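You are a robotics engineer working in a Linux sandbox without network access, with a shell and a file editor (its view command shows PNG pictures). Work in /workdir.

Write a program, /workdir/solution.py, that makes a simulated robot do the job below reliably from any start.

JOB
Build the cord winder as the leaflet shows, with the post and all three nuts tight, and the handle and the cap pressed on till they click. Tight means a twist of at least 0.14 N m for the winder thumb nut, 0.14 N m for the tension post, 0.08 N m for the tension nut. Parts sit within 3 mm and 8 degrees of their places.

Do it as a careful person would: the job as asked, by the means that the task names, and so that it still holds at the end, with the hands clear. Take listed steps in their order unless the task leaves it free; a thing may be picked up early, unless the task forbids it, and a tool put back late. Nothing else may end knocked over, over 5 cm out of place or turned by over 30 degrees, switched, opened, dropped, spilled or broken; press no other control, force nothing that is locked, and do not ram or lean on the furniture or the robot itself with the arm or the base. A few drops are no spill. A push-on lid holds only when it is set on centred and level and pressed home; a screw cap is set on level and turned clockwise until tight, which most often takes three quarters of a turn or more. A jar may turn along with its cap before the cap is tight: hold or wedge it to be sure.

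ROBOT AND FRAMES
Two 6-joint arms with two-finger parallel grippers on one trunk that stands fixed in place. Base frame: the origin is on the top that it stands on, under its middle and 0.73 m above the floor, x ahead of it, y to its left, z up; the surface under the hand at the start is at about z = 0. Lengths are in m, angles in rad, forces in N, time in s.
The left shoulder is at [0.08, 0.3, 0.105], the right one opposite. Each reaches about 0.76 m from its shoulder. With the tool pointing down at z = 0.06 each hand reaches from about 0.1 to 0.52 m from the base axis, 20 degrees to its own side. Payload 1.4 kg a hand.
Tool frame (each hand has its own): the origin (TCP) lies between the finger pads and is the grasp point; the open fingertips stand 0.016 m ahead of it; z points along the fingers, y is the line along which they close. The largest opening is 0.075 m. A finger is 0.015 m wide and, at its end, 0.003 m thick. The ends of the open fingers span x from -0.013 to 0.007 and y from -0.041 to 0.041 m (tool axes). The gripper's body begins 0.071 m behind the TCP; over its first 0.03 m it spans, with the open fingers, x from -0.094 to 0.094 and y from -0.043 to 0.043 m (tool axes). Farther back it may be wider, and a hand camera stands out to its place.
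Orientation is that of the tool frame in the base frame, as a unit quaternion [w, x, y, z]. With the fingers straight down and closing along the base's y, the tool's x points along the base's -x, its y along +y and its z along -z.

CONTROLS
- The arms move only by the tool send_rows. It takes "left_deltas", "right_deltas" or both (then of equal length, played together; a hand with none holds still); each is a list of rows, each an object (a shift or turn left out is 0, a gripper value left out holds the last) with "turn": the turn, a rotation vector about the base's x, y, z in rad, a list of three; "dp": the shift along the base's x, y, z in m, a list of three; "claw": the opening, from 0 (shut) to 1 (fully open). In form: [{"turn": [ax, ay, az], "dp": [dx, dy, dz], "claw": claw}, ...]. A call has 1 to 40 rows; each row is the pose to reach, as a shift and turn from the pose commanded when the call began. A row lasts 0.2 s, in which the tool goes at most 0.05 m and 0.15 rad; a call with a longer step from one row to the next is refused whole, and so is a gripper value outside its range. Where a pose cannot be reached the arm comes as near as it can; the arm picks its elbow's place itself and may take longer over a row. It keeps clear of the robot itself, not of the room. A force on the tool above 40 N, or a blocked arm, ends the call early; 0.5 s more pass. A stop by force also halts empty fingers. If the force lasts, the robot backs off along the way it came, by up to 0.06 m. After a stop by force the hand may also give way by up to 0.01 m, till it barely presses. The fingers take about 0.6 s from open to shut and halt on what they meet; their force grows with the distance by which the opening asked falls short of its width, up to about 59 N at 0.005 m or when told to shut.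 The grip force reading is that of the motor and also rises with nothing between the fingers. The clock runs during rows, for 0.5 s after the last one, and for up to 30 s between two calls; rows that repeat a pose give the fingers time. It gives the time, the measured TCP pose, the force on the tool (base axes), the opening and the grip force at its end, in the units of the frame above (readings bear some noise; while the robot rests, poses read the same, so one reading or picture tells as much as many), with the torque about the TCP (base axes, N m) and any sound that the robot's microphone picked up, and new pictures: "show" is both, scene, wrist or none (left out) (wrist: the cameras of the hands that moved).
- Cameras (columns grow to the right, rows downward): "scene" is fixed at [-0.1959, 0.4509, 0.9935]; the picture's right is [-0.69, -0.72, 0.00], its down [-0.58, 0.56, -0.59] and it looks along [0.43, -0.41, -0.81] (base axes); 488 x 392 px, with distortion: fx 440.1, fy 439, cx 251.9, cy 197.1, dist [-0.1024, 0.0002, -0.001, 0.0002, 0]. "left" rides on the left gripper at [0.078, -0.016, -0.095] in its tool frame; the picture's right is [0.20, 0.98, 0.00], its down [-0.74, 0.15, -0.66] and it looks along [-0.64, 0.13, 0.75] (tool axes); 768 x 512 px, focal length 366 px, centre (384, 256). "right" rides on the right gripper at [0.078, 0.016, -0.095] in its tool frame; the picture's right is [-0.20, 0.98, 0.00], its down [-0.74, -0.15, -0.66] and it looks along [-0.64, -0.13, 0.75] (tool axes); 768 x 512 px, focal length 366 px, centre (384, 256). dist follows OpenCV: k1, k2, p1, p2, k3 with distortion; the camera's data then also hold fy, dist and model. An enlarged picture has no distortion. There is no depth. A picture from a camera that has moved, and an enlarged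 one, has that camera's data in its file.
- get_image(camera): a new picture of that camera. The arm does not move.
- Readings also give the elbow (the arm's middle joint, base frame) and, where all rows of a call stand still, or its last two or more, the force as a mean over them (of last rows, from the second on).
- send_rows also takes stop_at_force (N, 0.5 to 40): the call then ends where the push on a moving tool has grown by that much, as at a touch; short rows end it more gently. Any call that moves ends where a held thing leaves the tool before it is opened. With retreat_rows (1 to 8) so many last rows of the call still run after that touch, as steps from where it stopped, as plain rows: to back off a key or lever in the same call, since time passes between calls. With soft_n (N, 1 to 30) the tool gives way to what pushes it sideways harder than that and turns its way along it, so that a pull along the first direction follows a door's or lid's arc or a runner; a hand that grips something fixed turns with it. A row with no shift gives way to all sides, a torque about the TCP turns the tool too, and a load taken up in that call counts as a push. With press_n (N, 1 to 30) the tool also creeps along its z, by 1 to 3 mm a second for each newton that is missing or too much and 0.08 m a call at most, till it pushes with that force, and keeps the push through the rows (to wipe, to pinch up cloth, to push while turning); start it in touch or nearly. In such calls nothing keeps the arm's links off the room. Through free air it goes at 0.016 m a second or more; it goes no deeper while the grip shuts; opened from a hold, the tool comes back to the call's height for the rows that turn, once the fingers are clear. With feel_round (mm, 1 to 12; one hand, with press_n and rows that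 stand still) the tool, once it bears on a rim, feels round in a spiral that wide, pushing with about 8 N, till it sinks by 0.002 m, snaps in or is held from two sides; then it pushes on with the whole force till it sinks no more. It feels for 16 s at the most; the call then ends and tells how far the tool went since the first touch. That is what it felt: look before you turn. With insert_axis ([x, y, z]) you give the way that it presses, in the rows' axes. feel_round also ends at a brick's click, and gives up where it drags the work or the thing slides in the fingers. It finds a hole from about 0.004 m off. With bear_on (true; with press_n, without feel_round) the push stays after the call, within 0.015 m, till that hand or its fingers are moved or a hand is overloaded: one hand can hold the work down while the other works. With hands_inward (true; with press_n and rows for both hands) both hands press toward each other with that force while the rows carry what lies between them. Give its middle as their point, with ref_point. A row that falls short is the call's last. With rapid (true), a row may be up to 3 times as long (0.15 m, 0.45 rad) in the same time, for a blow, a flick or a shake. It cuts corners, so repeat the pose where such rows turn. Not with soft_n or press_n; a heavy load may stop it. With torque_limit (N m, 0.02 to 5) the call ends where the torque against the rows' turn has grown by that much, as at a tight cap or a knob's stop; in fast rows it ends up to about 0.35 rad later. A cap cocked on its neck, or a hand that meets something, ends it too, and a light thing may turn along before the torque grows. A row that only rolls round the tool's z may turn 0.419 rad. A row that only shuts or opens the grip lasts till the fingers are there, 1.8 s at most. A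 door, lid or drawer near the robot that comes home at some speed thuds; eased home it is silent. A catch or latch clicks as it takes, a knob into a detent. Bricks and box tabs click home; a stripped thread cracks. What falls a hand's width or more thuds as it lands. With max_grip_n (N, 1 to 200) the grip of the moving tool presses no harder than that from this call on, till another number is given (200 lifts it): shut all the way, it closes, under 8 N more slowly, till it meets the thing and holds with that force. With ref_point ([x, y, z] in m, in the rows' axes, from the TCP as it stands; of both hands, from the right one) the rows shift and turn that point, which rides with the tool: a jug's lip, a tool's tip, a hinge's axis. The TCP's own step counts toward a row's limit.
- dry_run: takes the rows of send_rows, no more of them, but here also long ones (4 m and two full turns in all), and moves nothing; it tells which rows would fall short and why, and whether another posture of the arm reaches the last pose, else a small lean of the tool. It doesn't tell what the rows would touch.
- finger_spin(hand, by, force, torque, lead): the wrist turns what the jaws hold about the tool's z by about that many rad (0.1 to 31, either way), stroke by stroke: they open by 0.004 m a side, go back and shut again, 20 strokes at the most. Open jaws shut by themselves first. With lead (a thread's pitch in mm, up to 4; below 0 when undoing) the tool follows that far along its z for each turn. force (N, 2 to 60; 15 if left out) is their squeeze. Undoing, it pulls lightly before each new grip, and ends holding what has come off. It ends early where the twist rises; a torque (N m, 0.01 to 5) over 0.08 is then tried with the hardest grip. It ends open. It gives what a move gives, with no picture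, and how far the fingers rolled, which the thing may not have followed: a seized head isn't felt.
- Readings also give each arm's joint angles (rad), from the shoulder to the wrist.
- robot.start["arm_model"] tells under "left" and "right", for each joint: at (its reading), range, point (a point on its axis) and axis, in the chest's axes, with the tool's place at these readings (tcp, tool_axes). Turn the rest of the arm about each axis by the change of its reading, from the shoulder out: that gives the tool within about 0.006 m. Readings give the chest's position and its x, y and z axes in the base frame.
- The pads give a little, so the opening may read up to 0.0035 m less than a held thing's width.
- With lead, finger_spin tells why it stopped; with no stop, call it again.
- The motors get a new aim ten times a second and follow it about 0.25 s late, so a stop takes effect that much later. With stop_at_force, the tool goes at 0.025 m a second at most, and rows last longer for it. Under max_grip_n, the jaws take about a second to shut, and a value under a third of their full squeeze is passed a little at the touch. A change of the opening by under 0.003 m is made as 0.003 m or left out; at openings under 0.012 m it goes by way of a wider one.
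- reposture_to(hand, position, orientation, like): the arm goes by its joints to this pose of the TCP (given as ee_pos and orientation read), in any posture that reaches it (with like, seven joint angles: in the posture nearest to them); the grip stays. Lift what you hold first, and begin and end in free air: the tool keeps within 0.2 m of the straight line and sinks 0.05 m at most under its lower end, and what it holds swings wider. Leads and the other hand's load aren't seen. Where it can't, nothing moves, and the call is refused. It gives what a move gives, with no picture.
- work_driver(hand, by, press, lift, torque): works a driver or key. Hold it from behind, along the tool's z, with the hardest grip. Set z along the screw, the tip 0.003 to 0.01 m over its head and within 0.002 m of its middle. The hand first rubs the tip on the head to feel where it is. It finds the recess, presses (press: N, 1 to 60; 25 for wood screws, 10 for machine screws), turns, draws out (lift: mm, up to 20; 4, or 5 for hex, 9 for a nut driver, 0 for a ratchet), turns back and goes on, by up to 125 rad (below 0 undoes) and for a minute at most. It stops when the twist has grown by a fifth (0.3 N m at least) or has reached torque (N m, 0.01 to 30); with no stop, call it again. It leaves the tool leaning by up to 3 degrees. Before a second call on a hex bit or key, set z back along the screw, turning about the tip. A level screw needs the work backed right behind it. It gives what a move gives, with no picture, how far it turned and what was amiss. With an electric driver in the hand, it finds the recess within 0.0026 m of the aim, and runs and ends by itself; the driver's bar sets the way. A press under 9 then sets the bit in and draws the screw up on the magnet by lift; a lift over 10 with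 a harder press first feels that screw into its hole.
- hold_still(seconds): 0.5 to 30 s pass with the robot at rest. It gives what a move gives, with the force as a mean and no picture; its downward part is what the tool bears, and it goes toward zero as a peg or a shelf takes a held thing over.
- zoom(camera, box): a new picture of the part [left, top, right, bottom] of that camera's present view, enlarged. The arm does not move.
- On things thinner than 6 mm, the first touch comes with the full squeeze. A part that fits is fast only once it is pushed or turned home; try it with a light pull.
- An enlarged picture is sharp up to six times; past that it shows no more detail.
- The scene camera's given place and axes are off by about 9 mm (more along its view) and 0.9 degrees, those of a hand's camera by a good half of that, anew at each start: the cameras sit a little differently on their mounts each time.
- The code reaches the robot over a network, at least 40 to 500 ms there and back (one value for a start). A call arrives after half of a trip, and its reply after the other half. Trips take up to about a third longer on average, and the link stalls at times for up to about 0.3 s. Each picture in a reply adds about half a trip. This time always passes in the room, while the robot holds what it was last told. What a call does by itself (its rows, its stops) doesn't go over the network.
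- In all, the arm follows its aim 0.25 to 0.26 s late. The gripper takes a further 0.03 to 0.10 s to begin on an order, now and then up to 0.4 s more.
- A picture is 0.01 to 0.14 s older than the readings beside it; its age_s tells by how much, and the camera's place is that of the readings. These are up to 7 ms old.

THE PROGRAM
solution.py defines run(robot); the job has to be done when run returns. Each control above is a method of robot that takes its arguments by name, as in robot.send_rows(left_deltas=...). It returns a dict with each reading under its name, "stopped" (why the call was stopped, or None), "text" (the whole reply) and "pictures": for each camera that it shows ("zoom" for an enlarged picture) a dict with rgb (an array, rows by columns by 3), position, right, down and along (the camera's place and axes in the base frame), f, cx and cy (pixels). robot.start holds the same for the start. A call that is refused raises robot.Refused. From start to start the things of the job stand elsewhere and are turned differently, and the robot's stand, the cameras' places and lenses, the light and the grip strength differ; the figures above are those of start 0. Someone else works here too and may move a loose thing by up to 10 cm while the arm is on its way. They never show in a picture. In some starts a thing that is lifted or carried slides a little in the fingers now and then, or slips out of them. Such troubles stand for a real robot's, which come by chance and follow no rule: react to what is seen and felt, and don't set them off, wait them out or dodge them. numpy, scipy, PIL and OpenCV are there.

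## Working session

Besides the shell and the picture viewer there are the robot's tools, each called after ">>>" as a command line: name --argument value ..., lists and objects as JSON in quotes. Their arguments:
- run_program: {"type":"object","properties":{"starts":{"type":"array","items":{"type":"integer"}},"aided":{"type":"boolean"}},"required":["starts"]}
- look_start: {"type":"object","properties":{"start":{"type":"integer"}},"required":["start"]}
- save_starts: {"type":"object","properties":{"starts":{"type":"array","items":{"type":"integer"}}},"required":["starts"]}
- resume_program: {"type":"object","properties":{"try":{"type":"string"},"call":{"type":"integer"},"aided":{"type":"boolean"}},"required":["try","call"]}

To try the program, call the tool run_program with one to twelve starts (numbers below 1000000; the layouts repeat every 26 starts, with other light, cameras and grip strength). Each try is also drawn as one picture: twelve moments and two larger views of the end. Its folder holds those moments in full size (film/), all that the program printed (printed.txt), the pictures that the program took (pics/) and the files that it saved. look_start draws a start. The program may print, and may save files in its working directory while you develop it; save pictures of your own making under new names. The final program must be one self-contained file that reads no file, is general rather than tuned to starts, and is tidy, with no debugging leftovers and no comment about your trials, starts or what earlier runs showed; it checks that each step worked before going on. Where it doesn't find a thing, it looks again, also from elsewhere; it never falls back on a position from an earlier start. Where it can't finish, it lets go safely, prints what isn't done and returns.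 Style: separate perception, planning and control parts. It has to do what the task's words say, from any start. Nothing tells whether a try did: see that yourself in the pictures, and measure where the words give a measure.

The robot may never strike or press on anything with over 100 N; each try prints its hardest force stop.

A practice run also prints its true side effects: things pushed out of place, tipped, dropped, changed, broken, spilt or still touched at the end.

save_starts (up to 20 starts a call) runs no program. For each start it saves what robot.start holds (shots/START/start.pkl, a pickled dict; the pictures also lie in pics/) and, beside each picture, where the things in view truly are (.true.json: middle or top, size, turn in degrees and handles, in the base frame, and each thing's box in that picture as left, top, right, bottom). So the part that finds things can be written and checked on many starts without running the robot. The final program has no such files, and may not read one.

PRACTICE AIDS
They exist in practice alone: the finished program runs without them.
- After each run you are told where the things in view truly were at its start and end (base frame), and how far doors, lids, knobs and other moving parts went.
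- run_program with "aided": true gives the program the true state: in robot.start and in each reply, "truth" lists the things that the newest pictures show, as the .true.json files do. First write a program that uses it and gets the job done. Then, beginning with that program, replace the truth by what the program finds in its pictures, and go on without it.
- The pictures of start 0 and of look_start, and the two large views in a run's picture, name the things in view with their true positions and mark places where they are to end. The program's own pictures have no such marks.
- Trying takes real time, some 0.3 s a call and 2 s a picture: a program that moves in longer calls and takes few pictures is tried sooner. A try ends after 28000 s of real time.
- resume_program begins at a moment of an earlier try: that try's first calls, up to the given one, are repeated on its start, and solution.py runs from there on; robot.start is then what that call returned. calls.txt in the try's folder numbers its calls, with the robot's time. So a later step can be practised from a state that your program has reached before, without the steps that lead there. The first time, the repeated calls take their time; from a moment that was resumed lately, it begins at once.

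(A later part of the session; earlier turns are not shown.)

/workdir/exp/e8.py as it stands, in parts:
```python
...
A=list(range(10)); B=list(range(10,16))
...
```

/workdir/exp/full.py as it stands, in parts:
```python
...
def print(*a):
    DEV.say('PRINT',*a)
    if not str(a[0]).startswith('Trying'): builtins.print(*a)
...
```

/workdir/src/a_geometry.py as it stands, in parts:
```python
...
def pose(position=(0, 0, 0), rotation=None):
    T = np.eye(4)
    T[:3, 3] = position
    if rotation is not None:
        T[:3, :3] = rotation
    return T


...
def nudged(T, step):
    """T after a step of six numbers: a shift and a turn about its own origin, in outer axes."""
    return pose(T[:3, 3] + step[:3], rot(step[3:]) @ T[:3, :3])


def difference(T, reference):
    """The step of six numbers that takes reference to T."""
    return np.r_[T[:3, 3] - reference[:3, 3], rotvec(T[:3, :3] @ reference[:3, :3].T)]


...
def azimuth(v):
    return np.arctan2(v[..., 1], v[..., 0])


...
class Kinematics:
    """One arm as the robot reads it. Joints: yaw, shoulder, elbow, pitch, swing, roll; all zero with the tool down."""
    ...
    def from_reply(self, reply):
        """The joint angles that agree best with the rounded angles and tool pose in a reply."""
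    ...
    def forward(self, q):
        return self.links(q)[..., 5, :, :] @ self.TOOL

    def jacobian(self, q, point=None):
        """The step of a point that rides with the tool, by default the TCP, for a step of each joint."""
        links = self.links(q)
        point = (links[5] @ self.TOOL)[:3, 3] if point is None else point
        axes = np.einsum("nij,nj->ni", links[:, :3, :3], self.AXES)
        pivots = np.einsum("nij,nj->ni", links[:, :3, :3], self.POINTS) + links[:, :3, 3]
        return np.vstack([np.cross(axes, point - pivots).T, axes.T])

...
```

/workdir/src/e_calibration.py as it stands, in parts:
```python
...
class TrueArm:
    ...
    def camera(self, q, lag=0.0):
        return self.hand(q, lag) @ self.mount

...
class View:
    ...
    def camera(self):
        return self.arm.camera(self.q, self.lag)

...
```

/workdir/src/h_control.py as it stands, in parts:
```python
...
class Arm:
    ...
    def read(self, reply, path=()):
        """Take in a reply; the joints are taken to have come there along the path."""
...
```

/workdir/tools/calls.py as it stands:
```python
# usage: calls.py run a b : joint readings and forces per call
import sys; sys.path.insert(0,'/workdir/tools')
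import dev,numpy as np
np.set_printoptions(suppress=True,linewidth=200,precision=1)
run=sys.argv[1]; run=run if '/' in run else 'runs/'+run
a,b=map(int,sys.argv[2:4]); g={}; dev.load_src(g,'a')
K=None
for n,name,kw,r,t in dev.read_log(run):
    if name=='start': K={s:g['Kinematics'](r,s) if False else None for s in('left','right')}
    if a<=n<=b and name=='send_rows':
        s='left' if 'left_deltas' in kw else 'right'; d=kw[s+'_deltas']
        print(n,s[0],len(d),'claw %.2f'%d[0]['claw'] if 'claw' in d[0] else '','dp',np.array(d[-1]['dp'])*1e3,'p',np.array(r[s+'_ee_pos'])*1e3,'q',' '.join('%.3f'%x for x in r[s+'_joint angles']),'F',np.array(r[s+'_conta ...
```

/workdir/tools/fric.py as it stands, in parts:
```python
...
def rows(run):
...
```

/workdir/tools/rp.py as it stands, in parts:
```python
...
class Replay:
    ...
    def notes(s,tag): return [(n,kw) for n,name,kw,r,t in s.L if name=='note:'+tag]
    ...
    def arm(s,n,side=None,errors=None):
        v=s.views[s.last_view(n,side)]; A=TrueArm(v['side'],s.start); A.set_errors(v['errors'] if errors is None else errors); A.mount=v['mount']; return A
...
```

```bash
cd /workdir; cat src/i_survey.py src/f_scanning.py
```

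```text
class Survey:
    """Keeps the things in the room in step with what the cameras show, and searches for missing parts."""

    POINTS = lattice(np.arange(-0.15, 0.85, 0.03), np.arange(-0.9, 0.8, 0.03), [5 * MM])

    def __init__(self, rig, stand, views):
        self.rig, self.room, self.stand = rig, rig.room, stand
        self.bare = self.tabletop = np.zeros(SEARCH_GRID.shape, bool)
        self.mounted, self.riddles, self.last_known = set(), [], {}
        for view in views:
            self.chart(Scan(view))
        self.seek_board(views)

    def loose(self, kind=None):
        """The parts that are not on the plate's spindles, or those of one kind."""
        return [thing for thing in self.room.things if thing.kind and kind in (None, thing.kind) and thing not in self.mounted]

    def missing(self):
        known = [thing.kind for thing in self.room.things]
        return {kind for kind in KIT if known.count(kind) < KIT.count(kind)}

    def forget(self, part):
        self.last_known[part.kind] = part.middle
        self.mounted.discard(part)
        if part in self.room.things:
            self.room.things.remove(part)

    def has_board(self):
        return any(thing.mesh is BOARD for thing in self.room.things)

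    def seek_board(self, views):
        place = None if self.has_board() else find_board(views)
        if place is not None:
            self.room.things.append(Thing(BOARD, place))

    def chart(self, scan):
        """Note where the table is bare, and from that how far it reaches and where the cones stand."""
        near = SEARCH_GRID.distance_to(scan.view.camera[:3, 3]) < 1.6 * scan.view.camera[2, 3]
        self.bare = self.bare | grown(scan.view.from_above(scan.table.astype(np.float32), SEARCH_GRID) > 0.9, -1) & near
        if grown(self.bare, -2).any():
            self.tabletop = tabletop_of(self.bare)
            self.room.things = [thing for thing in self.room.things if thing.mesh is not CONE]
            self.room.things += possible_cones(self.stand, grown(self.bare, 1), self.tabletop)

    def notice(self, arm, view):
        """Forget the parts that a view shows to be gone, and find those that are missing. Gives the scan."""
        scan = Scan(view)
        self.chart(scan)
        self.seek_board([view])
        for part in self.loose():
            if scan.lacks(part, self.rig.room_of(arm).without(part).things):
                DEV.say('  gone', part.kind.name, part.middle * 1e3)  #DEV
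                self.forget(part)
        if self.missing():
            scan.compare(self.rig.room_of(arm).things, self.tabletop)
        blobs = blobs_of(scan.strange)
        while blobs and self.missing():
            blob = blobs.pop(0) & scan.strange
            part = self.identify(arm, scan, blob)
            if part:
                self.room.things.append(part)
                scan.explain(part)
                blobs[:0] = blobs_of(grown(grown(blob & scan.strange, -2), 2))
        return scan

    def identify(self, arm, scan, blob):
        """The part that a patch of a view shows, or None; a patch that may be a missing part is kept as a riddle."""
        view, leads = scan.view, scan.leads(blob)
        wanted = {kind: point for kind, point in leads.items() if kind in self.missing()}
        if not wanted:
            return None
        point = np.mean(list(leads.values()), axis=0)
        direction = unit(view.camera[:3, 3] - point)
        if scan.distance(point) < 0.5 and direction[2] > 0.45:
            radius = max(np.linalg.norm(at - point) + 1.3 * kind.mesh.size for kind, at in leads.items()) + 10 * MM
            picture = arm.enlarged(view, point, radius)
            whole = not (grown(blob, 3) & scan.hand).any() and view.picture.contains(view.pixels(point), 30)
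            for guesses, choice in [(resting_guesses, leads), (leaning_guesses, wanted)][:1 + whole]:
                for part in likely_parts(view, picture, choice, self.room.things, guesses):
                    DEV.found(scan, part, guesses, self.is_new(part))  #DEV
                    if scan.bears_out(part) and self.is_new(part):
                        return part
        DEV.say('  riddle', point * 1e3, [k.name.split()[-1] for k in wanted], int(blob.sum() / (scan.scale(point) * MM) ** 2))  #DEV
        self.riddles.append((point, set(wanted), direction))
        return None

    def is_new(self, part):
        return all(np.linalg.norm(other.middle - part.middle) > 0.9 * part.mesh.size for other in self.loose(part.kind))

    def outlooks(self, arm):
        """High postures over the table, and how well each of them shows each of the survey's points."""
        q = self.rig.postures[arm.side][:3000]
        hands = arm.model.hand(q)[:, :3, 3]
        q = q[self.tabletop[SEARCH_GRID.index(hands)] & (hands[:, 2] > 0.11)]
        shown = [np.clip(sharpness(self.rig.last_view[arm.side], batch, self.POINTS) * 4 - 2.7, 0, 1).astype(np.float16)
                 for batch in np.array_split(q, 30)]
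        return q, np.vstack(shown)

    def interest(self, near):
        """How likely a missing part is at each of the survey's points."""
        cells = SEARCH_GRID.index(self.POINTS)
        reach = np.min([np.linalg.norm(self.POINTS - arm.kinematics.origin, axis=1) for arm in self.rig.arms.values()], 0)
        tall = Room(thing for thing in self.room.things if thing.mesh in (SHOULDER, POLE, LEAFLET, BEHIND_LEAFLET))
        able = (reach < 0.8) & (tall.gaps(self.POINTS, 0.0, 10 * MM) > 0) & grown(self.tabletop, 20)[cells]
        likely = np.where(self.tabletop[cells], np.where(grown(self.bare, -1)[cells], 0.15, 1.0), 0.3)
        if near is not None:
            likely = 0.01 * likely + 2 * np.exp(-(np.linalg.norm((self.POINTS - near)[:, :2], axis=1) / 0.11) ** 2)
        return able * likely

    def look_about(self, outlooks, interest):
        """Take the view that shows most of what is of interest, and lose interest in what it showed."""
        gains = {arm: shown.astype(np.float32) @ interest * (1.3 if arm is self.rig.working else 1) for arm, (_, shown) in outlooks.items()}
        for arm in sorted(gains, key=lambda arm: -gains[arm].max(initial=0)):
            q, shown = outlooks[arm]
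            route = first_reachable(self.rig.body(arm, Rig.NARROW), arm.q, q[np.argsort(-gains[arm])[:400]])
            if route:
                self.rig.use(arm)
                arm.move(route, claw=Rig.NARROW)
                scan = self.notice(arm, self.rig.look(arm))
                plain = scan.view.from_above(np.float32(~scan.hidden(self.rig.room_of(arm).things)), SEARCH_GRID)
                interest *= 1 - shown[np.abs(q - route[-1]).sum(1).argmin()] * (0.3 + 0.6 * plain[SEARCH_GRID.index(self.POINTS)])
                return

    def solve_riddle(self, kinds, visited):
        """Look closely at the patch that was most often taken for one of the kinds. Tells whether there was one."""
        def beside(point, riddles):
            return [riddle for riddle in riddles if np.linalg.norm((riddle[0] - point)[:2]) < 25 * MM]

        riddles = [riddle for riddle in self.riddles if riddle[1] & kinds and len(beside(riddle[0], visited)) < 2
                   and not any(part.kind in riddle[1] and np.linalg.norm(part.middle - riddle[0]) < part.mesh.size for part in self.loose())]
        if not riddles:
            return False
        point = max(riddles, key=lambda riddle: min(len(beside(riddle[0], riddles)), 4) - 5 * len(beside(riddle[0], visited)))[0]
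        self.riddles = [riddle for riddle in self.riddles if np.linalg.norm((riddle[0] - point)[:2]) >= 25 * MM]
        avoid = [direction for _, _, direction in beside(point, visited)]
        arm, view = self.rig.look_at(point, 45 * MM, avoid)
        visited.append((point, kinds, unit(view.camera[:3, 3] - point)))
        self.notice(arm, view)
        return True

    def search(self, kinds, near=None, views=30):
        """Look about till none of the kinds is missing, beginning near a point if one is given."""
        outlooks = {arm: self.outlooks(arm) for arm in self.rig.arms.values()}
        interest, visited = self.interest(near), []
        for count in range(views):
            wanted = set(kinds) & self.missing()
            if not wanted:
                break
            DEV.say(' search', count, [k.name.split()[-1] for k in wanted], 'interest %.1f' % interest.sum())  #DEV
            if count < (6 if near is None else 0) or count % 3 == 2 or not self.solve_riddle(wanted, visited):
                self.look_about(outlooks, interest)

    def inspect(self, part):
        """Look closely at a loose part to learn just how it lies. Tells whether it is there."""
        kind, poll, avoid = part.kind, Poll(part.kind), []
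        for _ in range(4):
            lying = kind.blind and abs(part.pose[2, 2]) < 0.5
            arm, view = self.rig.look_at(part.middle, part.mesh.size, avoid, part.pose[:3, 2] if lying else None)
            avoid.append(unit(view.camera[:3, 3] - part.middle))
            self.notice(arm, view)
            if part not in self.room.things:
                return False
            picture, others = arm.enlarged(view, part.middle, part.mesh.size + 16 * MM), self.room.without(part).things
            fits = search_part(view, picture, kind, part.middle, 16 * MM, others)
            if not fits or fits[0].support < 0.45 or at_rest(view, kind, view.camera @ fits[0].pose, others) is None:
                fits += search_part(view, picture, kind, part.middle, 12 * MM, others, leaning_guesses)
            fits = sorted((fit for fit in fits if fit.visible > 0.5), key=lambda fit: -fit.evidence)
            unsure = fits and kind.blind and abs(bore_contrast(picture, kind, fits[0].pose)[1]) < 0.3
            poll.add(view, fits, 0.1 if unsure else 1.0)
            DEV.inspected(view, part, fits, poll)  #DEV
            if poll.votes:
                part.pose, lead = poll.result()
                if lead > 0.12:
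                    return True
        if sum(weight for _, weight in poll.votes) < 0.15:
            self.forget(part)
        return part in self.room.things


# ======================================================================================
# Perception: what lies on the table
# ======================================================================================

def grown(mask, pixels):
    """A mask widened by some pixels, or narrowed if they are fewer than none."""
    disc = cv2.getStructuringElement(cv2.MORPH_ELLIPSE, (2 * abs(int(pixels)) + 1,) * 2)
    return (cv2.dilate if pixels > 0 else cv2.erode)(mask.astype(np.uint8), disc) > 0


def tones_against_table(view):
    """A view's tones less those of the table; the grey fingers tell what the table looks like in this light."""
    tones = view.picture.tones()
    fingers = grown(view.picture.paint(np.zeros(tones.shape[:2], np.uint8), *view.hand_parts[0]), -4)
    table, samples = np.median(tones[fingers], axis=0) + np.float32([0.74, 0.12, 0.28]), tones[::6, ::6].reshape(-1, 3)
    for reach in (0.1, 0.06):
        near = samples[np.linalg.norm((samples - table) * [0.2, 1, 1], axis=1) < reach]
        table = np.median(near, axis=0) if len(near) > 200 else table
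    return tones - table


def even_ground(tones, region, tone, leeway):
    """Where in a region the tones are those of a ground that changes only slowly about a tone."""
    def near(reference, reach):
        away = tones - reference
        return region & (np.hypot(away[..., 1], away[..., 2]) < reach * leeway) & (away[..., 0] > -0.7) & (away[..., 0] < 0.6)

    weights = near(tone, 1.4).astype(np.float32)[..., None]
    sums = cv2.blur(np.concatenate([tones * weights, weights], -1), (81, 81))
    return near((sums[..., :3] + 0.02 * tone) / (sums[..., 3:] + 0.02), 1.0)


@functools.lru_cache(2)
def face_and_features(mesh):
    """The top face of the plate or the board, and what stands on it."""
    slab, *features = mesh.solids
    return Mesh(np.concatenate([slab[2:] - [0, 0, 0.1], slab[2:]])[[1, 0, 2, 3]]), Mesh(*features, *[LETTERING] * (mesh is PLATE))


class Scan:
    """A wide view, taken apart into bare ground, known things and what is strange."""

    def __init__(self, view):
        self.view, self.tones = view, tones_against_table(view)
        self.hand = view.hand_mask(view.picture, 7)
        slopes = sum(cv2.Sobel(self.tones, cv2.CV_32F, *order, scale=1 / 8) ** 2 for order in ((1, 0), (0, 1))).sum(-1)
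        self.sharp = slopes > 0.035 ** 2 + 12 * np.median(slopes[::4, ::4])
        self.table = grown(grown(even_ground(self.tones, ~self.hand, np.zeros(3, np.float32), 0.07) & ~self.sharp, -3), 3)
        self.known = self.strange = np.zeros_like(self.hand)
        self.colours = {}

    def outline(self, mesh, T):
        return self.view.picture.paint(np.zeros(self.hand.shape, np.uint8), mesh, inv(self.view.camera) @ T) > 0

    def coloured(self, kind):
        """Where the picture has the colour of a kind of part."""
        if kind.tone.tobytes() not in self.colours:
            away = self.tones - kind.tone
            hue = np.hypot(away[..., 1], away[..., 2]) / (0.09 + 0.3 * np.linalg.norm(kind.tone[1:]))
            self.colours[kind.tone.tobytes()] = (hue < 1) & (np.abs(away[..., 0]) < 0.6) & ~self.table
        return self.colours[kind.tone.tobytes()]

    def scale(self, point):
        """Pixels to a metre at a point."""
        return self.view.picture.f / max(apply(inv(self.view.camera), point)[2], 0.05)

    def bare_on(self, fixture):
        """Where the plate or the board shows as it is, with nothing on it."""
        margin = 2 + 2.5 * MM * self.scale(fixture.middle)
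        face, features = (self.outline(mesh, fixture.pose) for mesh in face_and_features(fixture.mesh))
        inside = grown(face, -margin) & ~grown(features, margin) & ~self.hand
        rest = grown(self.outline(fixture.mesh, fixture.pose), margin) & ~inside
        if inside.sum() < 200:
            return rest
        tone = np.median(self.tones[inside], axis=0)
        hues, hue = self.tones[..., 1:], tone[1:]
        away = hues - np.clip(hues @ hue / (hue @ hue), 0, 1)[..., None] * hue
        return even_ground(self.tones, inside, tone, 0.1) & ~self.sharp | rest & (np.hypot(away[..., 0], away[..., 1]) < 0.13)

    def hidden(self, things):
        """What the hand, its arm and the tall fixtures hide."""
        mask = self.outline(UPPER_ARM, self.view.arm.links(self.view.q)[1])
        for thing in things:
            if thing.mesh in (SHOULDER, POLE, LEAFLET, CONE, FOLDED_ARM):
                mask |= self.outline(thing.mesh, thing.pose)
        return grown(mask, 6) | self.hand

    def explain(self, part):
        """Strike a part off what is strange."""
        self.known = self.known | grown(self.outline(part.mesh, part.pose), 3 + 3.5 * MM * self.scale(part.middle))
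        self.strange = self.strange & ~self.known

    def compare(self, things, tabletop):
        """Mark as strange what none of the things explains; tabletop holds the search grid's cells on the table."""
        for thing in things:
            if thing.kind:
                self.explain(thing)
            elif thing.mesh in (PLATE, BOARD):
                self.known = self.known | self.bare_on(thing)
        ground = self.view.on_level(np.indices(self.hand.shape[::-1]).T, 5 * MM)
        strange = tabletop[SEARCH_GRID.index(ground)] & ~self.table & ~self.hidden(things) & ~self.known
        self.strange = grown(grown(grown(strange, 2), -4), 2)

    def plain(self, part, things):
        """Where a part is not hidden by the hand or by another thing."""
        covers = [self.outline(mesh, self.view.camera @ T) for mesh, T in hiding(self.view, things, part.middle, part.mesh.size)
                  if mesh not in (PLATE, BOARD) and np.linalg.norm(apply(T, mesh.centre)) < self.distance(part.middle) + 20 * MM]
        return ~self.hand & ~np.any(covers, axis=0)

    def distance(self, point):
        return np.linalg.norm(point - self.view.camera[:3, 3])

    def lacks(self, part, things):
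        """Whether the place of a part is in plain view and has nothing of its colour."""
        if self.distance(part.middle) > 0.5 or not self.view.picture.contains(self.view.pixels(part.middle), 25):
            return False
        place = grown(self.outline(part.mesh, part.pose), 6 * MM * self.scale(part.middle))
        plain = place & self.plain(part, things) & ~self.hidden(things)
        return plain.sum() > 0.8 * place.sum() and (plain & self.coloured(part.kind)).sum() < 0.03 * place.sum()

    def has_colour(self, part, things):
        """Whether what can be seen of a fitted part has its colour."""
        inside = self.outline(part.mesh, part.pose) & self.plain(part, [thing for thing in things if thing.middle[2] > part.middle[2]])
        DEV.say('  colour', inside.sum(), self.coloured(part.kind)[inside].mean() if inside.any() else 0)  #DEV
        return inside.any() and self.coloured(part.kind)[inside].mean() > 0.25

    def leads(self, blob):
        """The kinds of part that a patch of the picture may show, each with the point at which to look for it."""
        found = {}
        for kind in dict.fromkeys(KIT):
            piece = (blob & self.coloured(kind)).astype(np.float32)
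            left, top, width, height = cv2.boundingRect(piece.astype(np.uint8))
            scale = self.scale(self.view.on_level([left + width / 2, top + height / 2], 10 * MM))
            if piece.sum() > (0.12 * kind.mesh.size ** 2 + 10e-6) * scale ** 2 and max(width, height) < 0.17 * scale:
                pixel = cv2.minMaxLoc(cv2.stackBlur(piece, (2 * int(1.3 * kind.mesh.size * scale) + 1,) * 2))[3]
                found[kind] = self.view.on_level(pixel, 5 * MM + kind.mesh.centre[2] / 2)
        return found

    def bears_out(self, part):
        """Whether a fitted part fills a strange patch of its own colour that ends at its outline."""
        inside, scale = self.outline(part.mesh, part.pose) & ~self.hand, self.scale(part.middle)
        around = grown(inside, 4 + 5 * MM * scale) & ~grown(inside, 2 + 1.5 * MM * scale)
        coloured = self.coloured(part.kind)
        if not inside.any():
            return False
        DEV.share = np.array([coloured[inside].mean(), self.strange[inside].mean(), (coloured & ~self.known)[around].mean()])  #DEV
        filled = coloured[inside].mean() > 0.4 and self.strange[inside].mean() > (0.3 if part.kind in (HANDLE, CORE) else 0.55)
        return filled and (coloured & ~self.known)[around].mean() < 0.3


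def blobs_of(mask):
    """The connected patches of a mask, the largest first."""
    count, labels, stats, _ = cv2.connectedComponentsWithStats(mask.astype(np.uint8))
    return [labels == i for i in sorted(range(1, count), key=lambda i: -stats[i, cv2.CC_STAT_AREA])[:30]]


def tabletop_of(bare):
    """The cells of the search grid that lie on the table, from those that were seen bare."""
    patches = blobs_of(grown(grown(bare, -2), 2))
    cells = np.argwhere(np.any([patch for patch in patches if patch.sum() > 0.2 * patches[0].sum()], axis=0))
    hull = cv2.convexHull(cells[:, ::-1].astype(np.int32))
    return grown(cv2.fillConvexPoly(np.zeros(bare.shape, np.uint8), hull, 1), -2)


def possible_cones(stand, bare, tabletop):
    """The foremost places beside the leaflet at which cones of cord may stand, as the table was not seen bare there."""
    covered = (ndimage.distance_transform_edt(~bare) * SEARCH_GRID.pitch > 41 * MM) & grown(tabletop, 30)
    cones = []
    for x in np.r_[-625:-264:30, 265:720:20]:
        points = apply(stand, lattice([x], np.arange(-15, 110, 5), [0]) * MM)
        cones += [Thing(CONE, upright(*point[:2])) for point in points[covered[SEARCH_GRID.index(points)]][:1]]
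    return cones


def likely_parts(view, picture, leads, things, guesses):
    """Of the kinds that the leads name, those that fit an enlarged picture, the one that explains most of it first."""
    fits = [(fit, kind) for kind, point in leads.items()
            for fit in search_part(view, picture, kind, point, 9 * MM + 0.4 * kind.mesh.size, things, guesses)[:1]]
    fits = sorted((item for item in fits if item[0].support > 0.35 and item[0].visible > 0.7), key=lambda item: -item[0].evidence)
    DEV.fits = {kind: fit for fit, kind in fits}  #DEV
    return [Thing(kind.mesh, view.camera @ fit.pose, kind) for fit, kind in fits]


class Poll:
    """How a part lies, as several views tell it."""

    def __init__(self, kind):
        self.kind, self.votes = kind, []

    def alike(self, a, b):
        agreement = a[:3, 2] @ b[:3, 2]
        return (abs(agreement) if self.kind.reversible else agreement) > 0.95 and (self.kind is not CRANK or a[:3, 0] @ b[:3, 0] > 0.95)

    def add(self, view, fits, weight):
        fresh = []
        for fit in fits:
            T = view.camera @ fit.pose
            if fit.support > 0.33 and not any(self.alike(T, other) for other, _ in fresh):
                fresh.append((T, weight * (fit.support - 0.27) * max(fit.evidence, 0) / max(fits[0].evidence, 1e-9)))
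        self.votes += fresh

    def result(self):
        """The likeliest pose, and by how much it leads."""
        totals = [sum(weight for other, weight in self.votes if self.alike(T, other)) + 1e-3 * own for T, own in self.votes]
        best = self.votes[int(np.argmax(totals))][0]
        rivals = [total for (T, _), total in zip(self.votes, totals) if not self.alike(T, best)]
        return best @ self.kind.flip if self.kind.reversible and best[2, 2] < 0 else best, max(totals) - max(rivals, default=0.0)
```

```bash
cd /workdir; grep "handle\|PRINT" runs/014_start6/log.txt | grep -v " search " | awk '$1>=250 && $1<=275' | cut -c1-150 | uniq -f1 | head -20; cat > /tmp/a.py <<'E'
exec(open('/workdir/tools/rp.py').read())
# hex yaw: estimated vs true
for s in (0,1,2,7,8,9):
    R=Replay('014_start%d'%s); out=[]
    def tr(n,name):
        for m in range(n,n-4,-1):
            c=[t for t in R.calls[m][2].get('truth',[]) if t['name']==name]
            if c: return c[0]['yaw']
        return np.nan
    for tag in ('inspect','refit','load','check'):
        for n,kw in R.notes(tag):
            if kw['kind'] in('reel pinion','drive flange') and kw['fit']:
                v=R.views[kw['view']]; A=R.arm(kw['view'],errors=kw['errors']); T=A.camera(v['q'])@kw['fit'][0]
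                out.append((n,'%s %s %.0f/%.0f'%(kw['kind'][0],tag[0],(azimuth(T[:3,0])/DEG-tr(n,kw['kind'])+15)%60-15,tr(n,kw['kind'])%60)))
    print(s,'; '.join(o for n,o in sorted(out)))
R=Replay('014_start0')
print([(n,*[t['yaw']%60 for nm in('reel pinion','drive flange') for t in R.calls[n][2]['truth'] if t['name']==nm]) for n in (507,511,518,522,526,531,538,544,549,554,576,581,586,593,598,621,625,628,635,640,648)])
E
python3 /tmp/a.py
```

```text
 252   gone crank handle [160.7 -23.3  11.6]
 256  inspect crank handle right [398.6 -38.2  13.4]  none
 259  inspect crank handle right [398.6 -38.2  13.4] 15/z11/0.31/1.00 none
 262  inspect crank handle right [398.6 -38.2  13.4]  none
 268   riddle [1397.4 -348.6   12.6] ['handle'] 8715
 268   riddle [ 898.5 -263.5   13.9] ['handle'] 130
 268 PRINT Trying again, as no camera can be brought near enough
0 r i -0/43; r r -0/43; r l -0/30; r c -1/30; d i 9/50; d r 3/50; d l 3/55; d c 23/55; d c -9/55; d c -3/55; d c -3/16; d c -3/16; d c -13/16; d c 0/40
1 r i 29/16; r r 29/16; r l 29/0; r c -1/0; d i 21/16; d i 4/16; d i -1/16; d i -1/16; d r -1/16; d l -2/2; d i -1/1; d i -1/1; d r -1/1; d l 2/51; d c -4/9
2 r i 0/41; r r 0/41; r l 0/15; r c 0/15; r c 30/15; r c 31/15; r c 30/17; r c -0/17; r c -0/17; r c -0/15; r c 0/15; r c -0/15; r c 30/18; r c 0/18; r c 0/18; r c 30/19; r c -0/19; r c 30/19; r c 30/19; r c 30/19; r c -0/19; r c 30/16; d i 2/10; d r 0/10; d l 0/29; d c 4/29
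7 r i -0/52; r r -0/52; r l -0/45; r c 30/45; d i 2/22; d r 2/22; d l 2/13; d c 8/14
8 r i -0/47; r r -0/47; r l 0/45; r c -0/45; d i 10/49; d i 3/49; d r 2/49; d l 0/1; d c 40/12; d c -10/12; d c 1/12; d c 0/17; d c -9/17; d c 5/17; d c 9/28
9 r i 32/2; r r 32/2; r l 31/45; r c 1/45; d i 0/33; d r 1/33; d l 1/1; d c 42/56; d c 7/56; d c 7/56
[(507, 38.0, 57.0), (511, 36.0, 43.0), (518, 49.0, 7.0), (522, 47.0, 31.0), (526, 49.0, 19.0), (531, 46.0, 19.0), (538, 46.0, 31.0), (544, 45.0, 7.0), (549, 46.0, 43.0), (554, 42.0, 55.0), (576, 41.0, 52.0), (581, 39.0, 40.0), (586, 39.0, 4.0), (593, 38.0, 28.0), (598, 42.0, 16.0), (621, 41.0, 16.0), (625, 41.0, 4.0), (628, 43.0, 28.0), (635, 41.0, 52.0), (640, 44.0, 40.0), (648, 44.0, 40.0)]
```

```bash
cd /workdir; cat > /tmp/a.py <<'E'
exec(open('/workdir/tools/rp.py').read())
for s in ('012_start0','014_start1','014_start2','014_start7','014_start8','014_start9'):
    R=Replay(s); out=[]; last=None
    for n in sorted(R.calls):
        name,kw,r=R.calls[n]; T={t['name']:t for t in r.get('truth',[])}
        if 'drive flange' in T and 'reel pinion' in T:
            f,p=T['drive flange'],T['reel pinion']
            if np.linalg.norm(np.array(f['centre'][:2])-p['centre'][:2])<0.004 and f['centre'][2]<0.0425:
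                side='left' if 'left_deltas' in kw else 'right'
                k=(round(f['centre'][2]*1e3),int((f['yaw']-p['yaw']+30)%60-30),int(f['tilt']),'H' if r.get(side+'_finger_force',0)>3 else 'o')
                if k!=last and name=='send_rows': out.append('%d:%d/%d/%d%s'%(n,*k)); last=k
                if k[0]<=36 and len(out) and name=='send_rows': break
    print(s,' '.join(out))
E
python3 /tmp/a.py
```

```text
picture count differs left 0 33
picture count differs right 0 108
picture count differs scene 0 1
picture count differs zoom 0 265
012_start0 701:42/10/1H 702:41/10/0H 703:41/-1/1H 704:41/-3/0H 705:42/17/0H 706:41/17/0H 707:42/-18/0H 708:41/-18/0H 709:41/20/1H 710:41/20/0H 712:41/23/0H 713:42/-28/0H 714:41/-28/0H 715:42/12/0H 716:41/13/0H 717:41/-16/0H 718:41/-16/1H 719:41/-1/0H 721:41/-6/1H 723:41/-4/1H 724:41/-4/0H 726:36/-3/0o
014_start1 443:41/-15/0H 450:41/-27/0H 457:36/-6/0H
014_start2 600:41/16/0H 605:41/7/0H 607:42/29/0H 609:41/29/0H 612:41/-7/0H 619:41/25/0H 622:41/28/0H 624:42/-21/0H 629:41/-21/0H 636:41/16/1H 639:41/-11/1H 641:42/6/0H 643:41/6/1H 645:36/4/0o
014_start7 466:42/25/0H 471:41/25/0H 473:42/13/0H 475:41/13/0H 477:42/-23/0H 479:41/-23/0H 481:41/2/0H 482:41/2/1H 483:41/2/0H 484:42/2/0H 485:41/2/1H 486:41/2/0H 488:41/-12/0H 495:42/-4/0H 497:41/-3/1H 499:42/-23/1H 504:41/-22/0H 506:41/15/0H 515:41/-10/0H 520:41/4/0H 522:41/4/0o 523:36/3/0o
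014_start8 681:41/-18/4H 684:41/-18/5o 704:41/-18/1o 707:41/-18/1H 714:41/-22/1H 721:41/24/1H 728:41/-13/1H 729:42/-14/1H 730:41/-14/2o 732:41/-13/3o 734:41/-12/3o 748:41/-12/0o 751:41/-13/1H 755:41/-15/1H 762:41/-28/1H 769:41/-6/1H 771:40/-7/10o 773:36/-3/0o
014_start9 484:36/0/0o
```

```bash
cd /workdir; F='riddle\| search \|stroke\|twist \|board sup\|colour\|reject\|inspect'; grep -v "$F" runs/014_start8/log.txt | awk '($1>=660 && $1<=684) || ($1>=790 && $1<=850) || ($1>=940 && $1<=985)|| ($1>=1420 && $1<=1580)' | cut -c1-150 | uniq -f1
```

```text
 660   refit sup 0.68 [ 2.3  0.9 -2. ] doubt 2.6 err 1.2
 663   touch below 1.0 -0.43 [-4.4  1.   9.7]
 666   closed gap 25.8 of 28.2 [-0.7  1.1  0. ] [ 1.4 -1.2  0. ]
 670   load sup 0.53 [-2.2 -0.4  3.9 -0.6  0.8 -0.8]
 670   hover lean 25 gap 25.8 [-0.56  0.24  0.1  -0.09  0.09  0.  ] true z 109 (est 109.2) tilt 1 yaw -119
 677   gate 66.9 try 0 droop 3.1 [-0.7 -1.2 67. ] [-0.4 -1.7 60. ] [0.9 2.7 0.2] true z 95 (est 95.3) tilt 1 yaw -120
 680   gate 56.5 try 0 droop 0.0 [-0.3 -0.2 59. ] [-0.4 -0.3 47.3] [1.2 2.3 1. ] true z 82 (est 82.6) tilt 1 yaw -120
 681 PRINT Trying again, as the right arm was stopped: stopped in row 4 (right hand): the held thing left the tool; the commanded pose is now the meas
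 791   closed gap 32.5 of 34.0 [-2.2  0.3  0.3] [ 0.3 -1.   0.5]
 795   load sup 0.67 [-0.4  0.3  0.1 -1.4  0.  -4.5]
 795   hover lean 16 gap 32.5 [-0.41 -0.38 -0.52 -0.04  0.04 -0.18] true z 130 (est 129.1) tilt 1 yaw 85
 802   gate 61.1 try 0 droop -1.0 [ 3.4 -0.2 72.9] [ 3.7 -1.9 54.9] [ 1.1 -0.4  0.9] true z 112 (est 111.4) tilt 1 yaw 80
 809   gate 5.6 try 0 droop -1.0 [ 3.8  0.8 24.4] [ 5.5 -1.9  6.4] [ 1.7 -0.5  3.3] true z 64 (est 62.8) tilt 1 yaw 80
 816   gate 5.6 try 1 droop -1.0 [ 2.9 -0.9 20.7] [ 4.5 -2.4  5.8] [ 1.6 -1.1  5.3] true z 64 (est 62.3) tilt 1 yaw 80
 823   gate 5.6 try 2 droop -1.0 [ 3.9 -0.4 24.4] [ 4.5 -2.2  6. ] [ 1.5 -1.5  4.9] true z 64 (est 62.4) tilt 1 yaw 80
 830   gate 5.6 try 3 droop -1.0 [ 3.4 -0.6 21.9] [ 4.6 -3.3  5.8] [ 1.6 -1.6  5.1] true z 64 (est 62.3) tilt 1 yaw 80
 837   gate 5.6 try 4 droop -1.0 [ 4.6 -0.5 21.9] [ 4.2 -2.2  5.8] [2.  0.4 4.5] true z 64 (est 62.3) tilt 1 yaw 80
 844   gate 5.6 try 5 droop -1.0 [ 3.  -0.4 15.8] [ 3.6 -2.3  5.9] [ 1.  -1.1  4.1] true z 64 (est 62.3) tilt 1 yaw 80
 844 PRINT Trying again, as the reel core does not go down
 941   gate 13.0 try 0 droop 0.0 [ 1.  -1.3 23.6] [ 2.8 -3.  12.5] [0.5 0.1 6.1] true z 92 (est 90.8) tilt 0 yaw 133
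 948   gate 13.0 try 1 droop -1.0 [ 1.6  0.2 16.6] [ 3.4 -2.2 12.5] [0.4 0.1 5. ] true z 92 (est 90.8) tilt 1 yaw 133
 955   gate 13.0 try 2 droop -1.0 [ 2.1 -1.1 18.7] [ 4.2 -2.4 12.4] [ 0.2 -0.7  4.8] true z 92 (est 90.7) tilt 1 yaw 133
 962   gate 13.0 try 3 droop -1.0 [ 3.4 -0.1 21.3] [ 3.8 -2.1 12.4] [-0.4 -1.4  5.6] true z 92 (est 90.7) tilt 1 yaw 133
 969   gate 13.0 try 4 droop -1.0 [ 2.  -2.  22.7] [ 2.9 -2.1 12.5] [ 1.4 -1.1  3.8] true z 92 (est 90.9) tilt 1 yaw 133
 976   gate 13.0 try 5 droop -1.0 [ 2.9 -0.2 20.2] [ 4.9 -2.5 12.7] [ 0.6 -0.4  4.2] true z 92 (est 91.0) tilt 1 yaw 133
 976 PRINT Trying again, as the top flange does not go down
 984  check sup 0.93 vis 0.60 [ 0.48 -0.09 -0.63 -0.13 -0.03  0.14]
 984 STEP thumb nut on the reel t 1617 cpu 205
1420   load sup 0.67 [-0.36 -0.06  0.33  0.47  0.26  0.97]
1427   gate 25.6 try 4 droop -1.0 [ 1.1  1.7 26.5] [ 3.   3.6 25.3] [ 0.1 -1.5  2.2] true z 75 (est 74.1) tilt 179 yaw -117
1429   load sup 0.68 [-0.3 -0.1  0.3 -0.3  0.1 -1. ]
1434   gate 25.6 try 5 droop -0.8 [ 0.   0.4 25.6] [ 2.5  3.5 25. ] [-0.3 -1.4  1.5] true z 75 (est 73.8) tilt 179 yaw -118
1436   load sup 0.67 [-0.23 -0.07  0.26  0.38 -0.04  0.64]
1440   load sup 0.69 [-0.17 -0.06  0.24 -0.1  -0.17 -0.61]
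1440   hover lean 23 gap 26.0 [-0.19  0.62 -0.34  0.02 -0.17  0.05] true z 85 (est 84.6) tilt 180 yaw -103
1446   gate 25.6 try 0 droop -1.0 [ 0.1  0.2 26.6] [ 3.3  2.6 25. ] [-0.8  0.9  2.6] true z 75 (est 73.7) tilt 180 yaw -103
1448   load sup 0.67 [-0.2 -0.   0.  -0.2  0.3 -1.3]
1455   gate 25.6 try 1 droop -1.0 [-0.6  1.  27.9] [ 1.7  3.9 25.2] [1.8 3.4 4. ] true z 75 (est 73.9) tilt 179 yaw -104
1457   load sup 0.67 [-0.   0.  -0.1  0.8 -0.1  1. ]
1462   gate 25.6 try 2 droop -0.6 [ 0.2  0.3 30.7] [ 2.7  2.9 25. ] [1.8 1.8 4.4] true z 75 (est 73.7) tilt 179 yaw -103
1464   load sup 0.70 [-0.07 -0.03  0.03  0.7  -0.08  0.93]
1469   gate 25.6 try 3 droop -1.0 [-0.1  0.4 26. ] [ 1.9  2.9 25.3] [0.9 1.  6.3] true z 75 (est 74.0) tilt 180 yaw -102
1471   load sup 0.68 [-0.1 -0.   0.1 -0.3  0.1 -1.2]
1478   gate 25.6 try 4 droop 2.8 [ 0.3  0.6 31.8] [ 3.5  2.2 25. ] [1.8 1.6 4.1] true z 75 (est 73.7) tilt 180 yaw -103
1480   load sup 0.68 [-0.1 -0.   0.  -0.1  0.1 -1.1]
1487   gate 25.6 try 5 droop 2.3 [ 0.3  0.5 28.3] [ 3.   2.8 25. ] [1.  1.2 3.4] true z 75 (est 73.7) tilt 180 yaw -104
1489   load sup 0.65 [-0.04 -0.01 -0.07  0.4  -0.03 -0.01]
1490 PRINT Trying again, as the lower tension disc does not go on
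1494   load sup 0.64 [ 0.1   0.02 -0.08 -0.09  0.2  -0.72]
1505  plan 2.5 ('left', 8) 
1509   refit sup 0.83 [-1.7  0.2  0. ] doubt 1.7 err 2.3
1513   touch below 2.1 0.86 [-0.2 -0.6  1.2]
1516   closed gap 27.0 of 28.0 [0.  0.9 2. ] [-1.9  0.8  0.1]
1520   load sup 0.56 [ 0.6  0.1  1.3  0.1  1.7 -0.9]
1520   hover lean 10 gap 27.0 [-0.6 -1.4 -0.4 -0.1  0.1 -0.2] true z 82 (est 83.1) tilt 177 yaw -44
1525   gate 25.6 try 0 droop 1.6 [ 0.3 -0.1 27.8] [ 0.3 -0.  27.3] [ 0.6 -0.7  2.8] true z 75 (est 75.9) tilt 177 yaw -45
1527   load sup 0.61 [-0.6  0.1  0.6  0.2  2.4 -0.6]
1534   gate 25.6 try 1 droop 2.6 [ 0.7  0.1 30.4] [ 0.   0.3 26.5] [-0.4 -0.6  6.1] true z 75 (est 75.2) tilt 177 yaw -45
1536   load sup 0.61 [-0.5  0.1  0.4  0.5  1.9  0.3]
1543   gate 25.6 try 2 droop 2.0 [-0.6  0.8 29.8] [-0.9  0.4 26.5] [ 0.4 -0.1  7. ] true z 75 (est 75.1) tilt 177 yaw -45
1545   load sup 0.67 [-0.22 -0.01  0.42  0.36  0.43 -0.49]
1549   gate 25.6 try 3 droop 1.4 [ 0.4 -0.  28.3] [ 1.3  0.  25.7] [-0.8  0.2  3.4] true z 75 (est 74.3) tilt 177 yaw -45
1551   load sup 0.69 [-0.3  0.   0.3  0.3  1.9 -1. ]
1558   gate 25.6 try 4 droop 2.2 [-1.   0.6 29.2] [-0.3  0.3 19.2] [-2.3  1.8 -0.4] true z 68 (est 67.9) tilt 178 yaw -46
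1560   load sup 0.59 [ 0.1  -0.   -0.23  0.45  0.03  0.45]
1566  check sup 0.68 vis 0.88 [-0.76  0.49  0.4  -0.24 -0.35 -0.54]
1566 STEP upper tension disc t 2478 cpu 232
1570  plan 2.7 ('right', 164) 
1573   refit sup 0.77 [-0.43 -0.35  0.39] doubt 1.4 err 2.3
1576   touch below 8.2 None [0.2 0.5 1.6]
1580   closed gap 27.0 of 28.0 [-0.43 -0.54  0.29] [0.9 1.  0.4]
```

```bash
cd /workdir; cat > /tmp/a.py <<'E'
exec(open('/workdir/tools/rp.py').read())
for s in range(10):
    R=Replay('014_start%d'%s)
    for n in sorted(R.calls):
        name,kw,r=R.calls[n]
        if r.get('stopped') or (name=='reposture_to' and n>3):
            side=kw.get('hand') or ('left' if 'left_deltas' in kw else 'right')
            print(s,n,name[:4],side,np.array(kw.get('position',[]))*1e3,np.array(r.get(side+'_ee_pos',[]))*1e3,r.get(side+'_contact_force'),r.get(side+'_finger_gap'),r.get(side+'_finger_force'),r['text'][:150] if 'clock' not in r else (r['stopped'] or '')[:18])
E
python3 /tmp/a.py; python3 tools/calls.py 014_start8 679 688 | cut -c1-200
```

```text
0 1165 repo left [ 32.4 122.5 252. ] [ 33.  122.  251.6] [-0.1, -0.7, -0.3] 0.0146 0.1 
2 694 send right [] [ 346.4 -503.1   49.5] [-0.4, 1.6, -1.8] 0.0441 0.0 stopped in row 8 (
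2 695 repo right [ 346.3 -503.    49.5] [ 346.4 -502.9   49.2] [-0.8, 0.6, -0.5] 0.0191 0.1 
2 830 send right [] [ 378.9 -108.7  104.1] [0.6, -0.3, -0.3] 0.0 0.1 stopped in row 22 
2 831 repo right [ 378.9 -108.6  104.1] [ 379.4 -109.   104. ] [0.5, -0.4, -0.1] 0.0 0.0 
2 1103 repo left [-238.9   16.5  335.1] [-239.    16.6  334.9] [-0.4, 0.4, 0.3] 0.015 0.1 
5 135 repo left [310.  271.9 183.5] [310.2 271.9 183.6] [0.8, 0.1, 0.1] 0.0148 0.1 
7 430 send right [] [300.4 -13.5  74. ] [-0.2, 0.3, -0.8] 0.0 41.9 stopped in row 20 
7 431 repo right [300.5 -13.5  74. ] [300.7 -13.5  74. ] [-0.3, -0.8, -0.1] 0.0 43.1 
7 747 send right [] [369.  -86.3 106.9] [-1.7, -0.8, -1.9] 0.0062 0.8 stopped in row 15 
7 748 repo right [369.  -86.3 106.9] [372.4 -84.4 107.4] [1.0, 0.2, 0.5] 0.0 8.6 
8 681 send right [] [327.3 120.9  85. ] [0.1, 0.4, 1.4] 0.0143 28.4 stopped in row 4 (
8 682 repo right [327.3 120.9  85. ] [327.3 120.9  85. ] [0.0, 0.8, 1.2] 0.0143 28.9 
8 1025 send left [] [339.3 143.6 108.7] [0.3, 0.5, 0.1] 0.0 9.5 stopped in row 8 (
8 1026 repo left [339.3 143.6 108.6] [339.2 143.6 108.7] [-0.2, 0.4, -0.7] 0.0 9.2 
9 410 send right [] [299.8 -27.8  78. ] [-1.1, 0.2, 1.4] 0.0003 3.1 stopped in row 22 
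9 411 repo right [299.8 -27.8  78. ] [299.7 -27.7  78. ] [0.6, -0.3, 1.3] 0.0003 2.9 
9 816 send right [] [ 293.3 -116.5  102.6] [-0.3, 1.4, 2.1] 0.0 0.8 stopped in row 14 
9 817 repo right [ 293.3 -116.6  102.6] [ 294.5 -114.3  102.7] [-0.1, -0.1, 1.1] 0.0 0.2 
679 r 1  dp [ 0.8 -2.6 -1.8] p [326.8 120.4 119.2] q 1.012 0.702 0.000 0.915 1.096 1.597 0.019 F [1.8 1.3 1.1] gap 25.8  
680 r 7  dp [-1.7  0.7 -5.9] p [325.7 121.2 107.5] q 1.016 0.693 0.000 0.976 1.045 1.602 0.024 F [1.2 2.3 1. ] gap 25.8  
681 r 7  dp [  3.9  -1.7 -38.5] p [327.3 120.9  85. ] q 1.016 0.681 0.000 1.084 0.946 1.613 0.028 F [0.1 0.4 1.4] gap 14.3 stopped in row 4 (right hand): the held thing left the tool; the commanded po
683 r 1  dp [0. 0. 0.] p [327.3 120.9  85. ] q 1.016 0.681 0.000 1.084 0.946 1.613 0.028 F [-0.5 -0.4  0.9] gap 14.3  
684 r 1 claw 0.47 dp [0. 0. 0.] p [327.4 120.9  85. ] q 1.016 0.681 0.000 1.084 0.946 1.613 0.028 F [ 0.4 -0.2  0.6] gap 35.3  
685 r 6  dp [ 3.  -2.3 26.2] p [328.2 118.3 114.3] q 1.012 0.686 0.000 0.958 1.063 1.613 0.026 F [-3.2 -2.5 -1.4] gap 35.3  
686 r 1  dp [-2.1 -0.2  3.1] p [326.8 119.7 115.4] q 1.016 0.686 0.000 0.956 1.065 1.613 0.026 F [-2.4 -3.2 -1. ] gap 35.3  
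687 r 1 claw 0.47 dp [ 0. -0.  0.] p [327.8 119.  115.4] q 1.014 0.686 0.000 0.956 1.065 1.613 0.026 F [-1.  -0.8 -0.5] gap 35.3  
688 r 6  dp [ 1.7 -0.9 27.3] p [328.1 117.4 144.2] q 1.011 0.716 0.000 0.787 1.199 1.611 0.024 F [-0.2 -0.9  0.2] gap 35.3  
```

```bash
cd /workdir; cat > tools/sync.py <<'E'
exec(open('/workdir/tools/rp.py').read())
for run in sys.argv[1:]:
    R=Replay(run); sent={}; acc={'left':[],'right':[]}
    def flush(side,m):
        a=acc[side]
        if len(a)>8: print(run,side,'..',m,len(a),np.median(a,0)*1e3)
        acc[side]=[]
    for m,name,kw,r,t in R.L:
        if name=='reposture_to' and 'clock' in r:
            w,x,y,z=kw['orientation']; sent[kw['hand']]=pose(kw['position'],Rotation.from_quat([x,y,z,w]).as_matrix()); flush(kw['hand'],'%d repo'%m)
        if name=='send_rows' and 'clock' in r:
            side='left' if 'left_deltas' in kw else 'right'; K=Kinematics(side,R.start); x=kw[side+'_deltas'][-1]
            sent[side]=nudged(sent[side],np.r_[x['dp'],x['turn']])
            acc[side].append(difference(K.forward(K.from_reply(r)),sent[side]))
            if len(acc[side])>=200: flush(side,m)
    flush('left','end'); flush('right','end')
E
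python3 tools/sync.py 014_start8 014_start7 014_start9 014_start2 014_start1
```

```text
014_start8 left .. 380 200 [ 0.4  1.2  0.3  9.2 -1.5 -2.3]
014_start8 left .. 634 200 [  1.1   0.8   1.2   3.1  -0.2 -20.7]
014_start8 right .. 682 repo 73 [ 0.2 -0.2 -0.2 -4.6  0.4 -1. ]
014_start8 left .. 903 200 [  3.3  -1.7   2.3   0.4  -2.2 -34.2]
014_start8 left .. 1026 repo 85 [  3.5  -2.6   1.2   6.9  -6.2 -15.2]
014_start8 right .. 1401 200 [ 2.3  1.4  0.8  6.2  1.3 -1.9]
014_start8 left .. 1725 200 [ 0.1 -0.5 -0.3  1.1  0.  -0.2]
014_start8 left .. end 39 [-0.5  0.4 -0.3  1.2  1.6 -0.4]
014_start8 right .. end 176 [ 2.6  1.9  0.9  9.3  1.6 -1.1]
014_start7 right .. 370 200 [-0.1 -0.4 -0.  -1.   2.7 -0.1]
014_start7 right .. 431 repo 60 [ 0.1  1.2 -1.5 -3.4  4.9 -0.8]
014_start7 right .. 701 200 [ 0.1 -0.1 -0.  -0.4  0.9  0.1]
014_start7 right .. 748 repo 46 [ 0.5 -0.3 -1.8 -4.2  4.5 -0.7]
014_start7 right .. 1003 200 [ 0.3 -0.5  0.5 -0.4 -2.   0.1]
014_start7 right .. 1225 200 [-0.1 -0.3 -0.7 -2.   4.3 -1.5]
014_start7 left .. end 78 [ 0.7 -0.4  0.1 -0.2 -1.8  0.1]
014_start7 right .. end 58 [ 0.3  0.  -1.8 -1.   2.3  0.1]
014_start9 right .. 405 200 [ 0.1 -0.2 -0.1 -3.6  1.6 -0.4]
014_start9 right .. 654 200 [ 2.1  3.2 -2.7  4.2 -5.2  6.2]
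014_start9 right .. 817 repo 160 [ 2.4  2.6 -4.4 -0.8 -5.3  6.1]
014_start9 right .. 1050 200 [ 0.3 -0.  -0.   1.8 -0.8 -0.8]
014_start9 left .. end 90 [0.3 0.3 0.2 1.4 1.3 1.5]
014_start9 right .. end 64 [-0.4 -0.2 -0.  -1.2  1.8  1.1]
014_start2 right .. 350 200 [-0.2 -0.2  0.   0.2  0.9 -0.2]
014_start2 right .. 628 200 [ 0.3 -0.1 -0.1 -0.8  2.5 -0.3]
014_start2 right .. 695 repo 52 [ 0.1 -0.   0.3  0.5  0.8  0. ]
014_start2 right .. 831 repo 119 [ 0.2 -0.  -0.5 -2.8  4.4  0.2]
014_start2 left .. 1103 repo 79 [-0.4 -0.   1.1 -1.5  2.5  0.5]
014_start2 left .. end 34 [ 0.   0.   0.  -0.5  0.3 -0.3]
014_start2 right .. end 195 [ 0.5 -0.  -0.8  0.3 -0.1 -0.1]
014_start1 right .. 348 200 [ 0.3  0.1 -0.2 -1.1  0.9  0.1]
014_start1 right .. 614 200 [ 0.2  0.1 -0.2 -2.1  2.4 -0.1]
014_start1 right .. 863 200 [ 0.3 -0.1 -0.1  0.5 -0.5  0.2]
014_start1 right .. 1114 200 [ 0.  -0.1 -0.2 -2.3  2.9 -0.5]
014_start1 left .. end 54 [ 0.4  0.3 -0.5  2.   1.9  1.4]
014_start1 right .. end 30 [ 0.1  0.1 -1.3 -1.5  2.1 -0.2]
```

```bash
cd /workdir; cat > /tmp/a.py <<'E'
exec(open('/workdir/tools/rp.py').read())
def go(run,S,wins):
    R=Replay(run); sent={}; K=Kinematics(S,R.start); rows=[]
    for m,name,kw,r,t in R.L:
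        if name=='reposture_to' and 'clock' in r:
            w,x,y,z=kw['orientation']; sent[kw['hand']]=pose(kw['position'],Rotation.from_quat([x,y,z,w]).as_matrix())
        if name=='send_rows' and 'clock' in r and S+'_deltas' in kw:
            x=kw[S+'_deltas'][-1]; sent[S]=nudged(sent[S],np.r_[x['dp'],x['turn']]); q=K.from_reply(r)
            tau=K.jacobian(q).T@np.r_[r[S+'_contact_force'],r[S+'_moment']]
            rows.append((m,difference(K.forward(q-tau/Arm.STIFFNESS),sent[S])*1e3,difference(K.forward(q),sent[S])*1e3))
    for a,b in wins:
        d=np.array([r[1] for r in rows if a<=r[0]<=b]); e=np.array([r[2] for r in rows if a<=r[0]<=b])
        if len(d): print(run,a,b,len(d),np.median(d,0),d.std(0),np.median(e,0)[:3],e.std(0)[:3])
go('014_start8','right',[(0,600),(600,680),(683,683),(684,684),(685,685),(686,686),(687,700),(700,1200),(1200,1300),(1300,1500)])
go('014_start7','right',[(0,300),(432,440),(440,700),(749,760),(760,1000)])
E
python3 /tmp/a.py
```

```text
014_start8 0 600 51 [-0.3 -0.   0.4 -1.8  4.  -1.5] [ 6.   5.3  5.8 30.6 31.7 12.2] [0.3 0.1 0.1] [2.  2.1 3.5]
014_start8 600 680 21 [ -3.8  -3.4  -2.1 -19.5  19.5  -1. ] [ 6.9 11.4  6.6 55.9 33.9  6. ] [ 0.2 -1.2 -0.8] [1.4 1.9 4. ]
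014_start8 683 683 1 [ 2.1  1.8 -1.1  5.2 -6.8  1.5] [0. 0. 0. 0. 0. 0.] [ 0. -0.  0.] [0. 0. 0.]
014_start8 684 684 1 [-3.1  0.6 -1.9 -0.1 13.1  4.5] [0. 0. 0. 0. 0. 0.] [ 0.1 -0.   0. ] [0. 0. 0.]
014_start8 685 685 1 [ 16.7  16.7  16.6  91.9 -89.6  -8.4] [0. 0. 0. 0. 0. 0.] [-2.1 -0.2  3.1] [0. 0. 0.]
014_start8 686 686 1 [ 12.8  21.2  13.4  94.5 -62.5  -0.7] [0. 0. 0. 0. 0. 0.] [-1.4  1.3  1.1] [0. 0. 0.]
014_start8 687 700 3 [  1.    4.6   3.3  28.2 -12.4   2.6] [ 3.3  2.2  1.7 17.6 15.   1.6] [-0.4  0.6  1.9] [2.8 0.8 0.6]
014_start8 700 1200 84 [-0.2  1.4  0.1 -1.4  8.2 -2.7] [ 9.7  4.6  5.2 24.8 43.3 11.3] [ 2.6  0.4 -1.4] [2.5 2.1 5.6]
014_start8 1200 1300 32 [ 2.6  1.2  2.2  7.6  2.8 -2.9] [ 9.3 11.2  6.5 51.3 45.6  6.8] [2.1 2.  1.3] [2.2 1.5 3.7]
014_start8 1300 1500 151 [ 4.3  5.3  1.9 25.1 -8.9 -1. ] [11.  13.4  8.6 62.3 53.8  7.2] [2.3 1.9 0.9] [1.6 1.1 3.6]
014_start7 0 300 140 [-0.6 -0.6  0.2 -4.4  4.5  0.8] [ 7.7  7.5  4.9 35.1 37.8  7.4] [-0.2 -0.5 -0. ] [1.6 2.5 5.2]
014_start7 432 440 8 [ 0.   2.8  1.  16.5  2.8 -0.5] [ 5.6  5.2  3.5 26.6 24.4  7.2] [ 0.2  0.1 -0.1] [0.6 1.2 2.8]
014_start7 440 700 191 [-0.9 -1.2 -0.4 -5.5  6.2  0.1] [ 9.9  5.7  5.2 27.1 46.   7.8] [ 0.  -0.1  0.1] [1.5 1.3 4.9]
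014_start7 749 760 11 [ -6.1  -7.1  -3.3 -40.1  38.8  10.9] [ 8.8  6.5  2.7 34.1 45.5  8.6] [ 0.7  0.1 -3.8] [1.2 0.8 2.3]
014_start7 760 1000 186 [-0.6 -0.5 -0.3 -1.8  2.3 -0.5] [ 9.8  4.4  5.3 21.8 46.2  8.8] [ 0.3 -0.5  0.7] [1.6 1.6 4.5]
```

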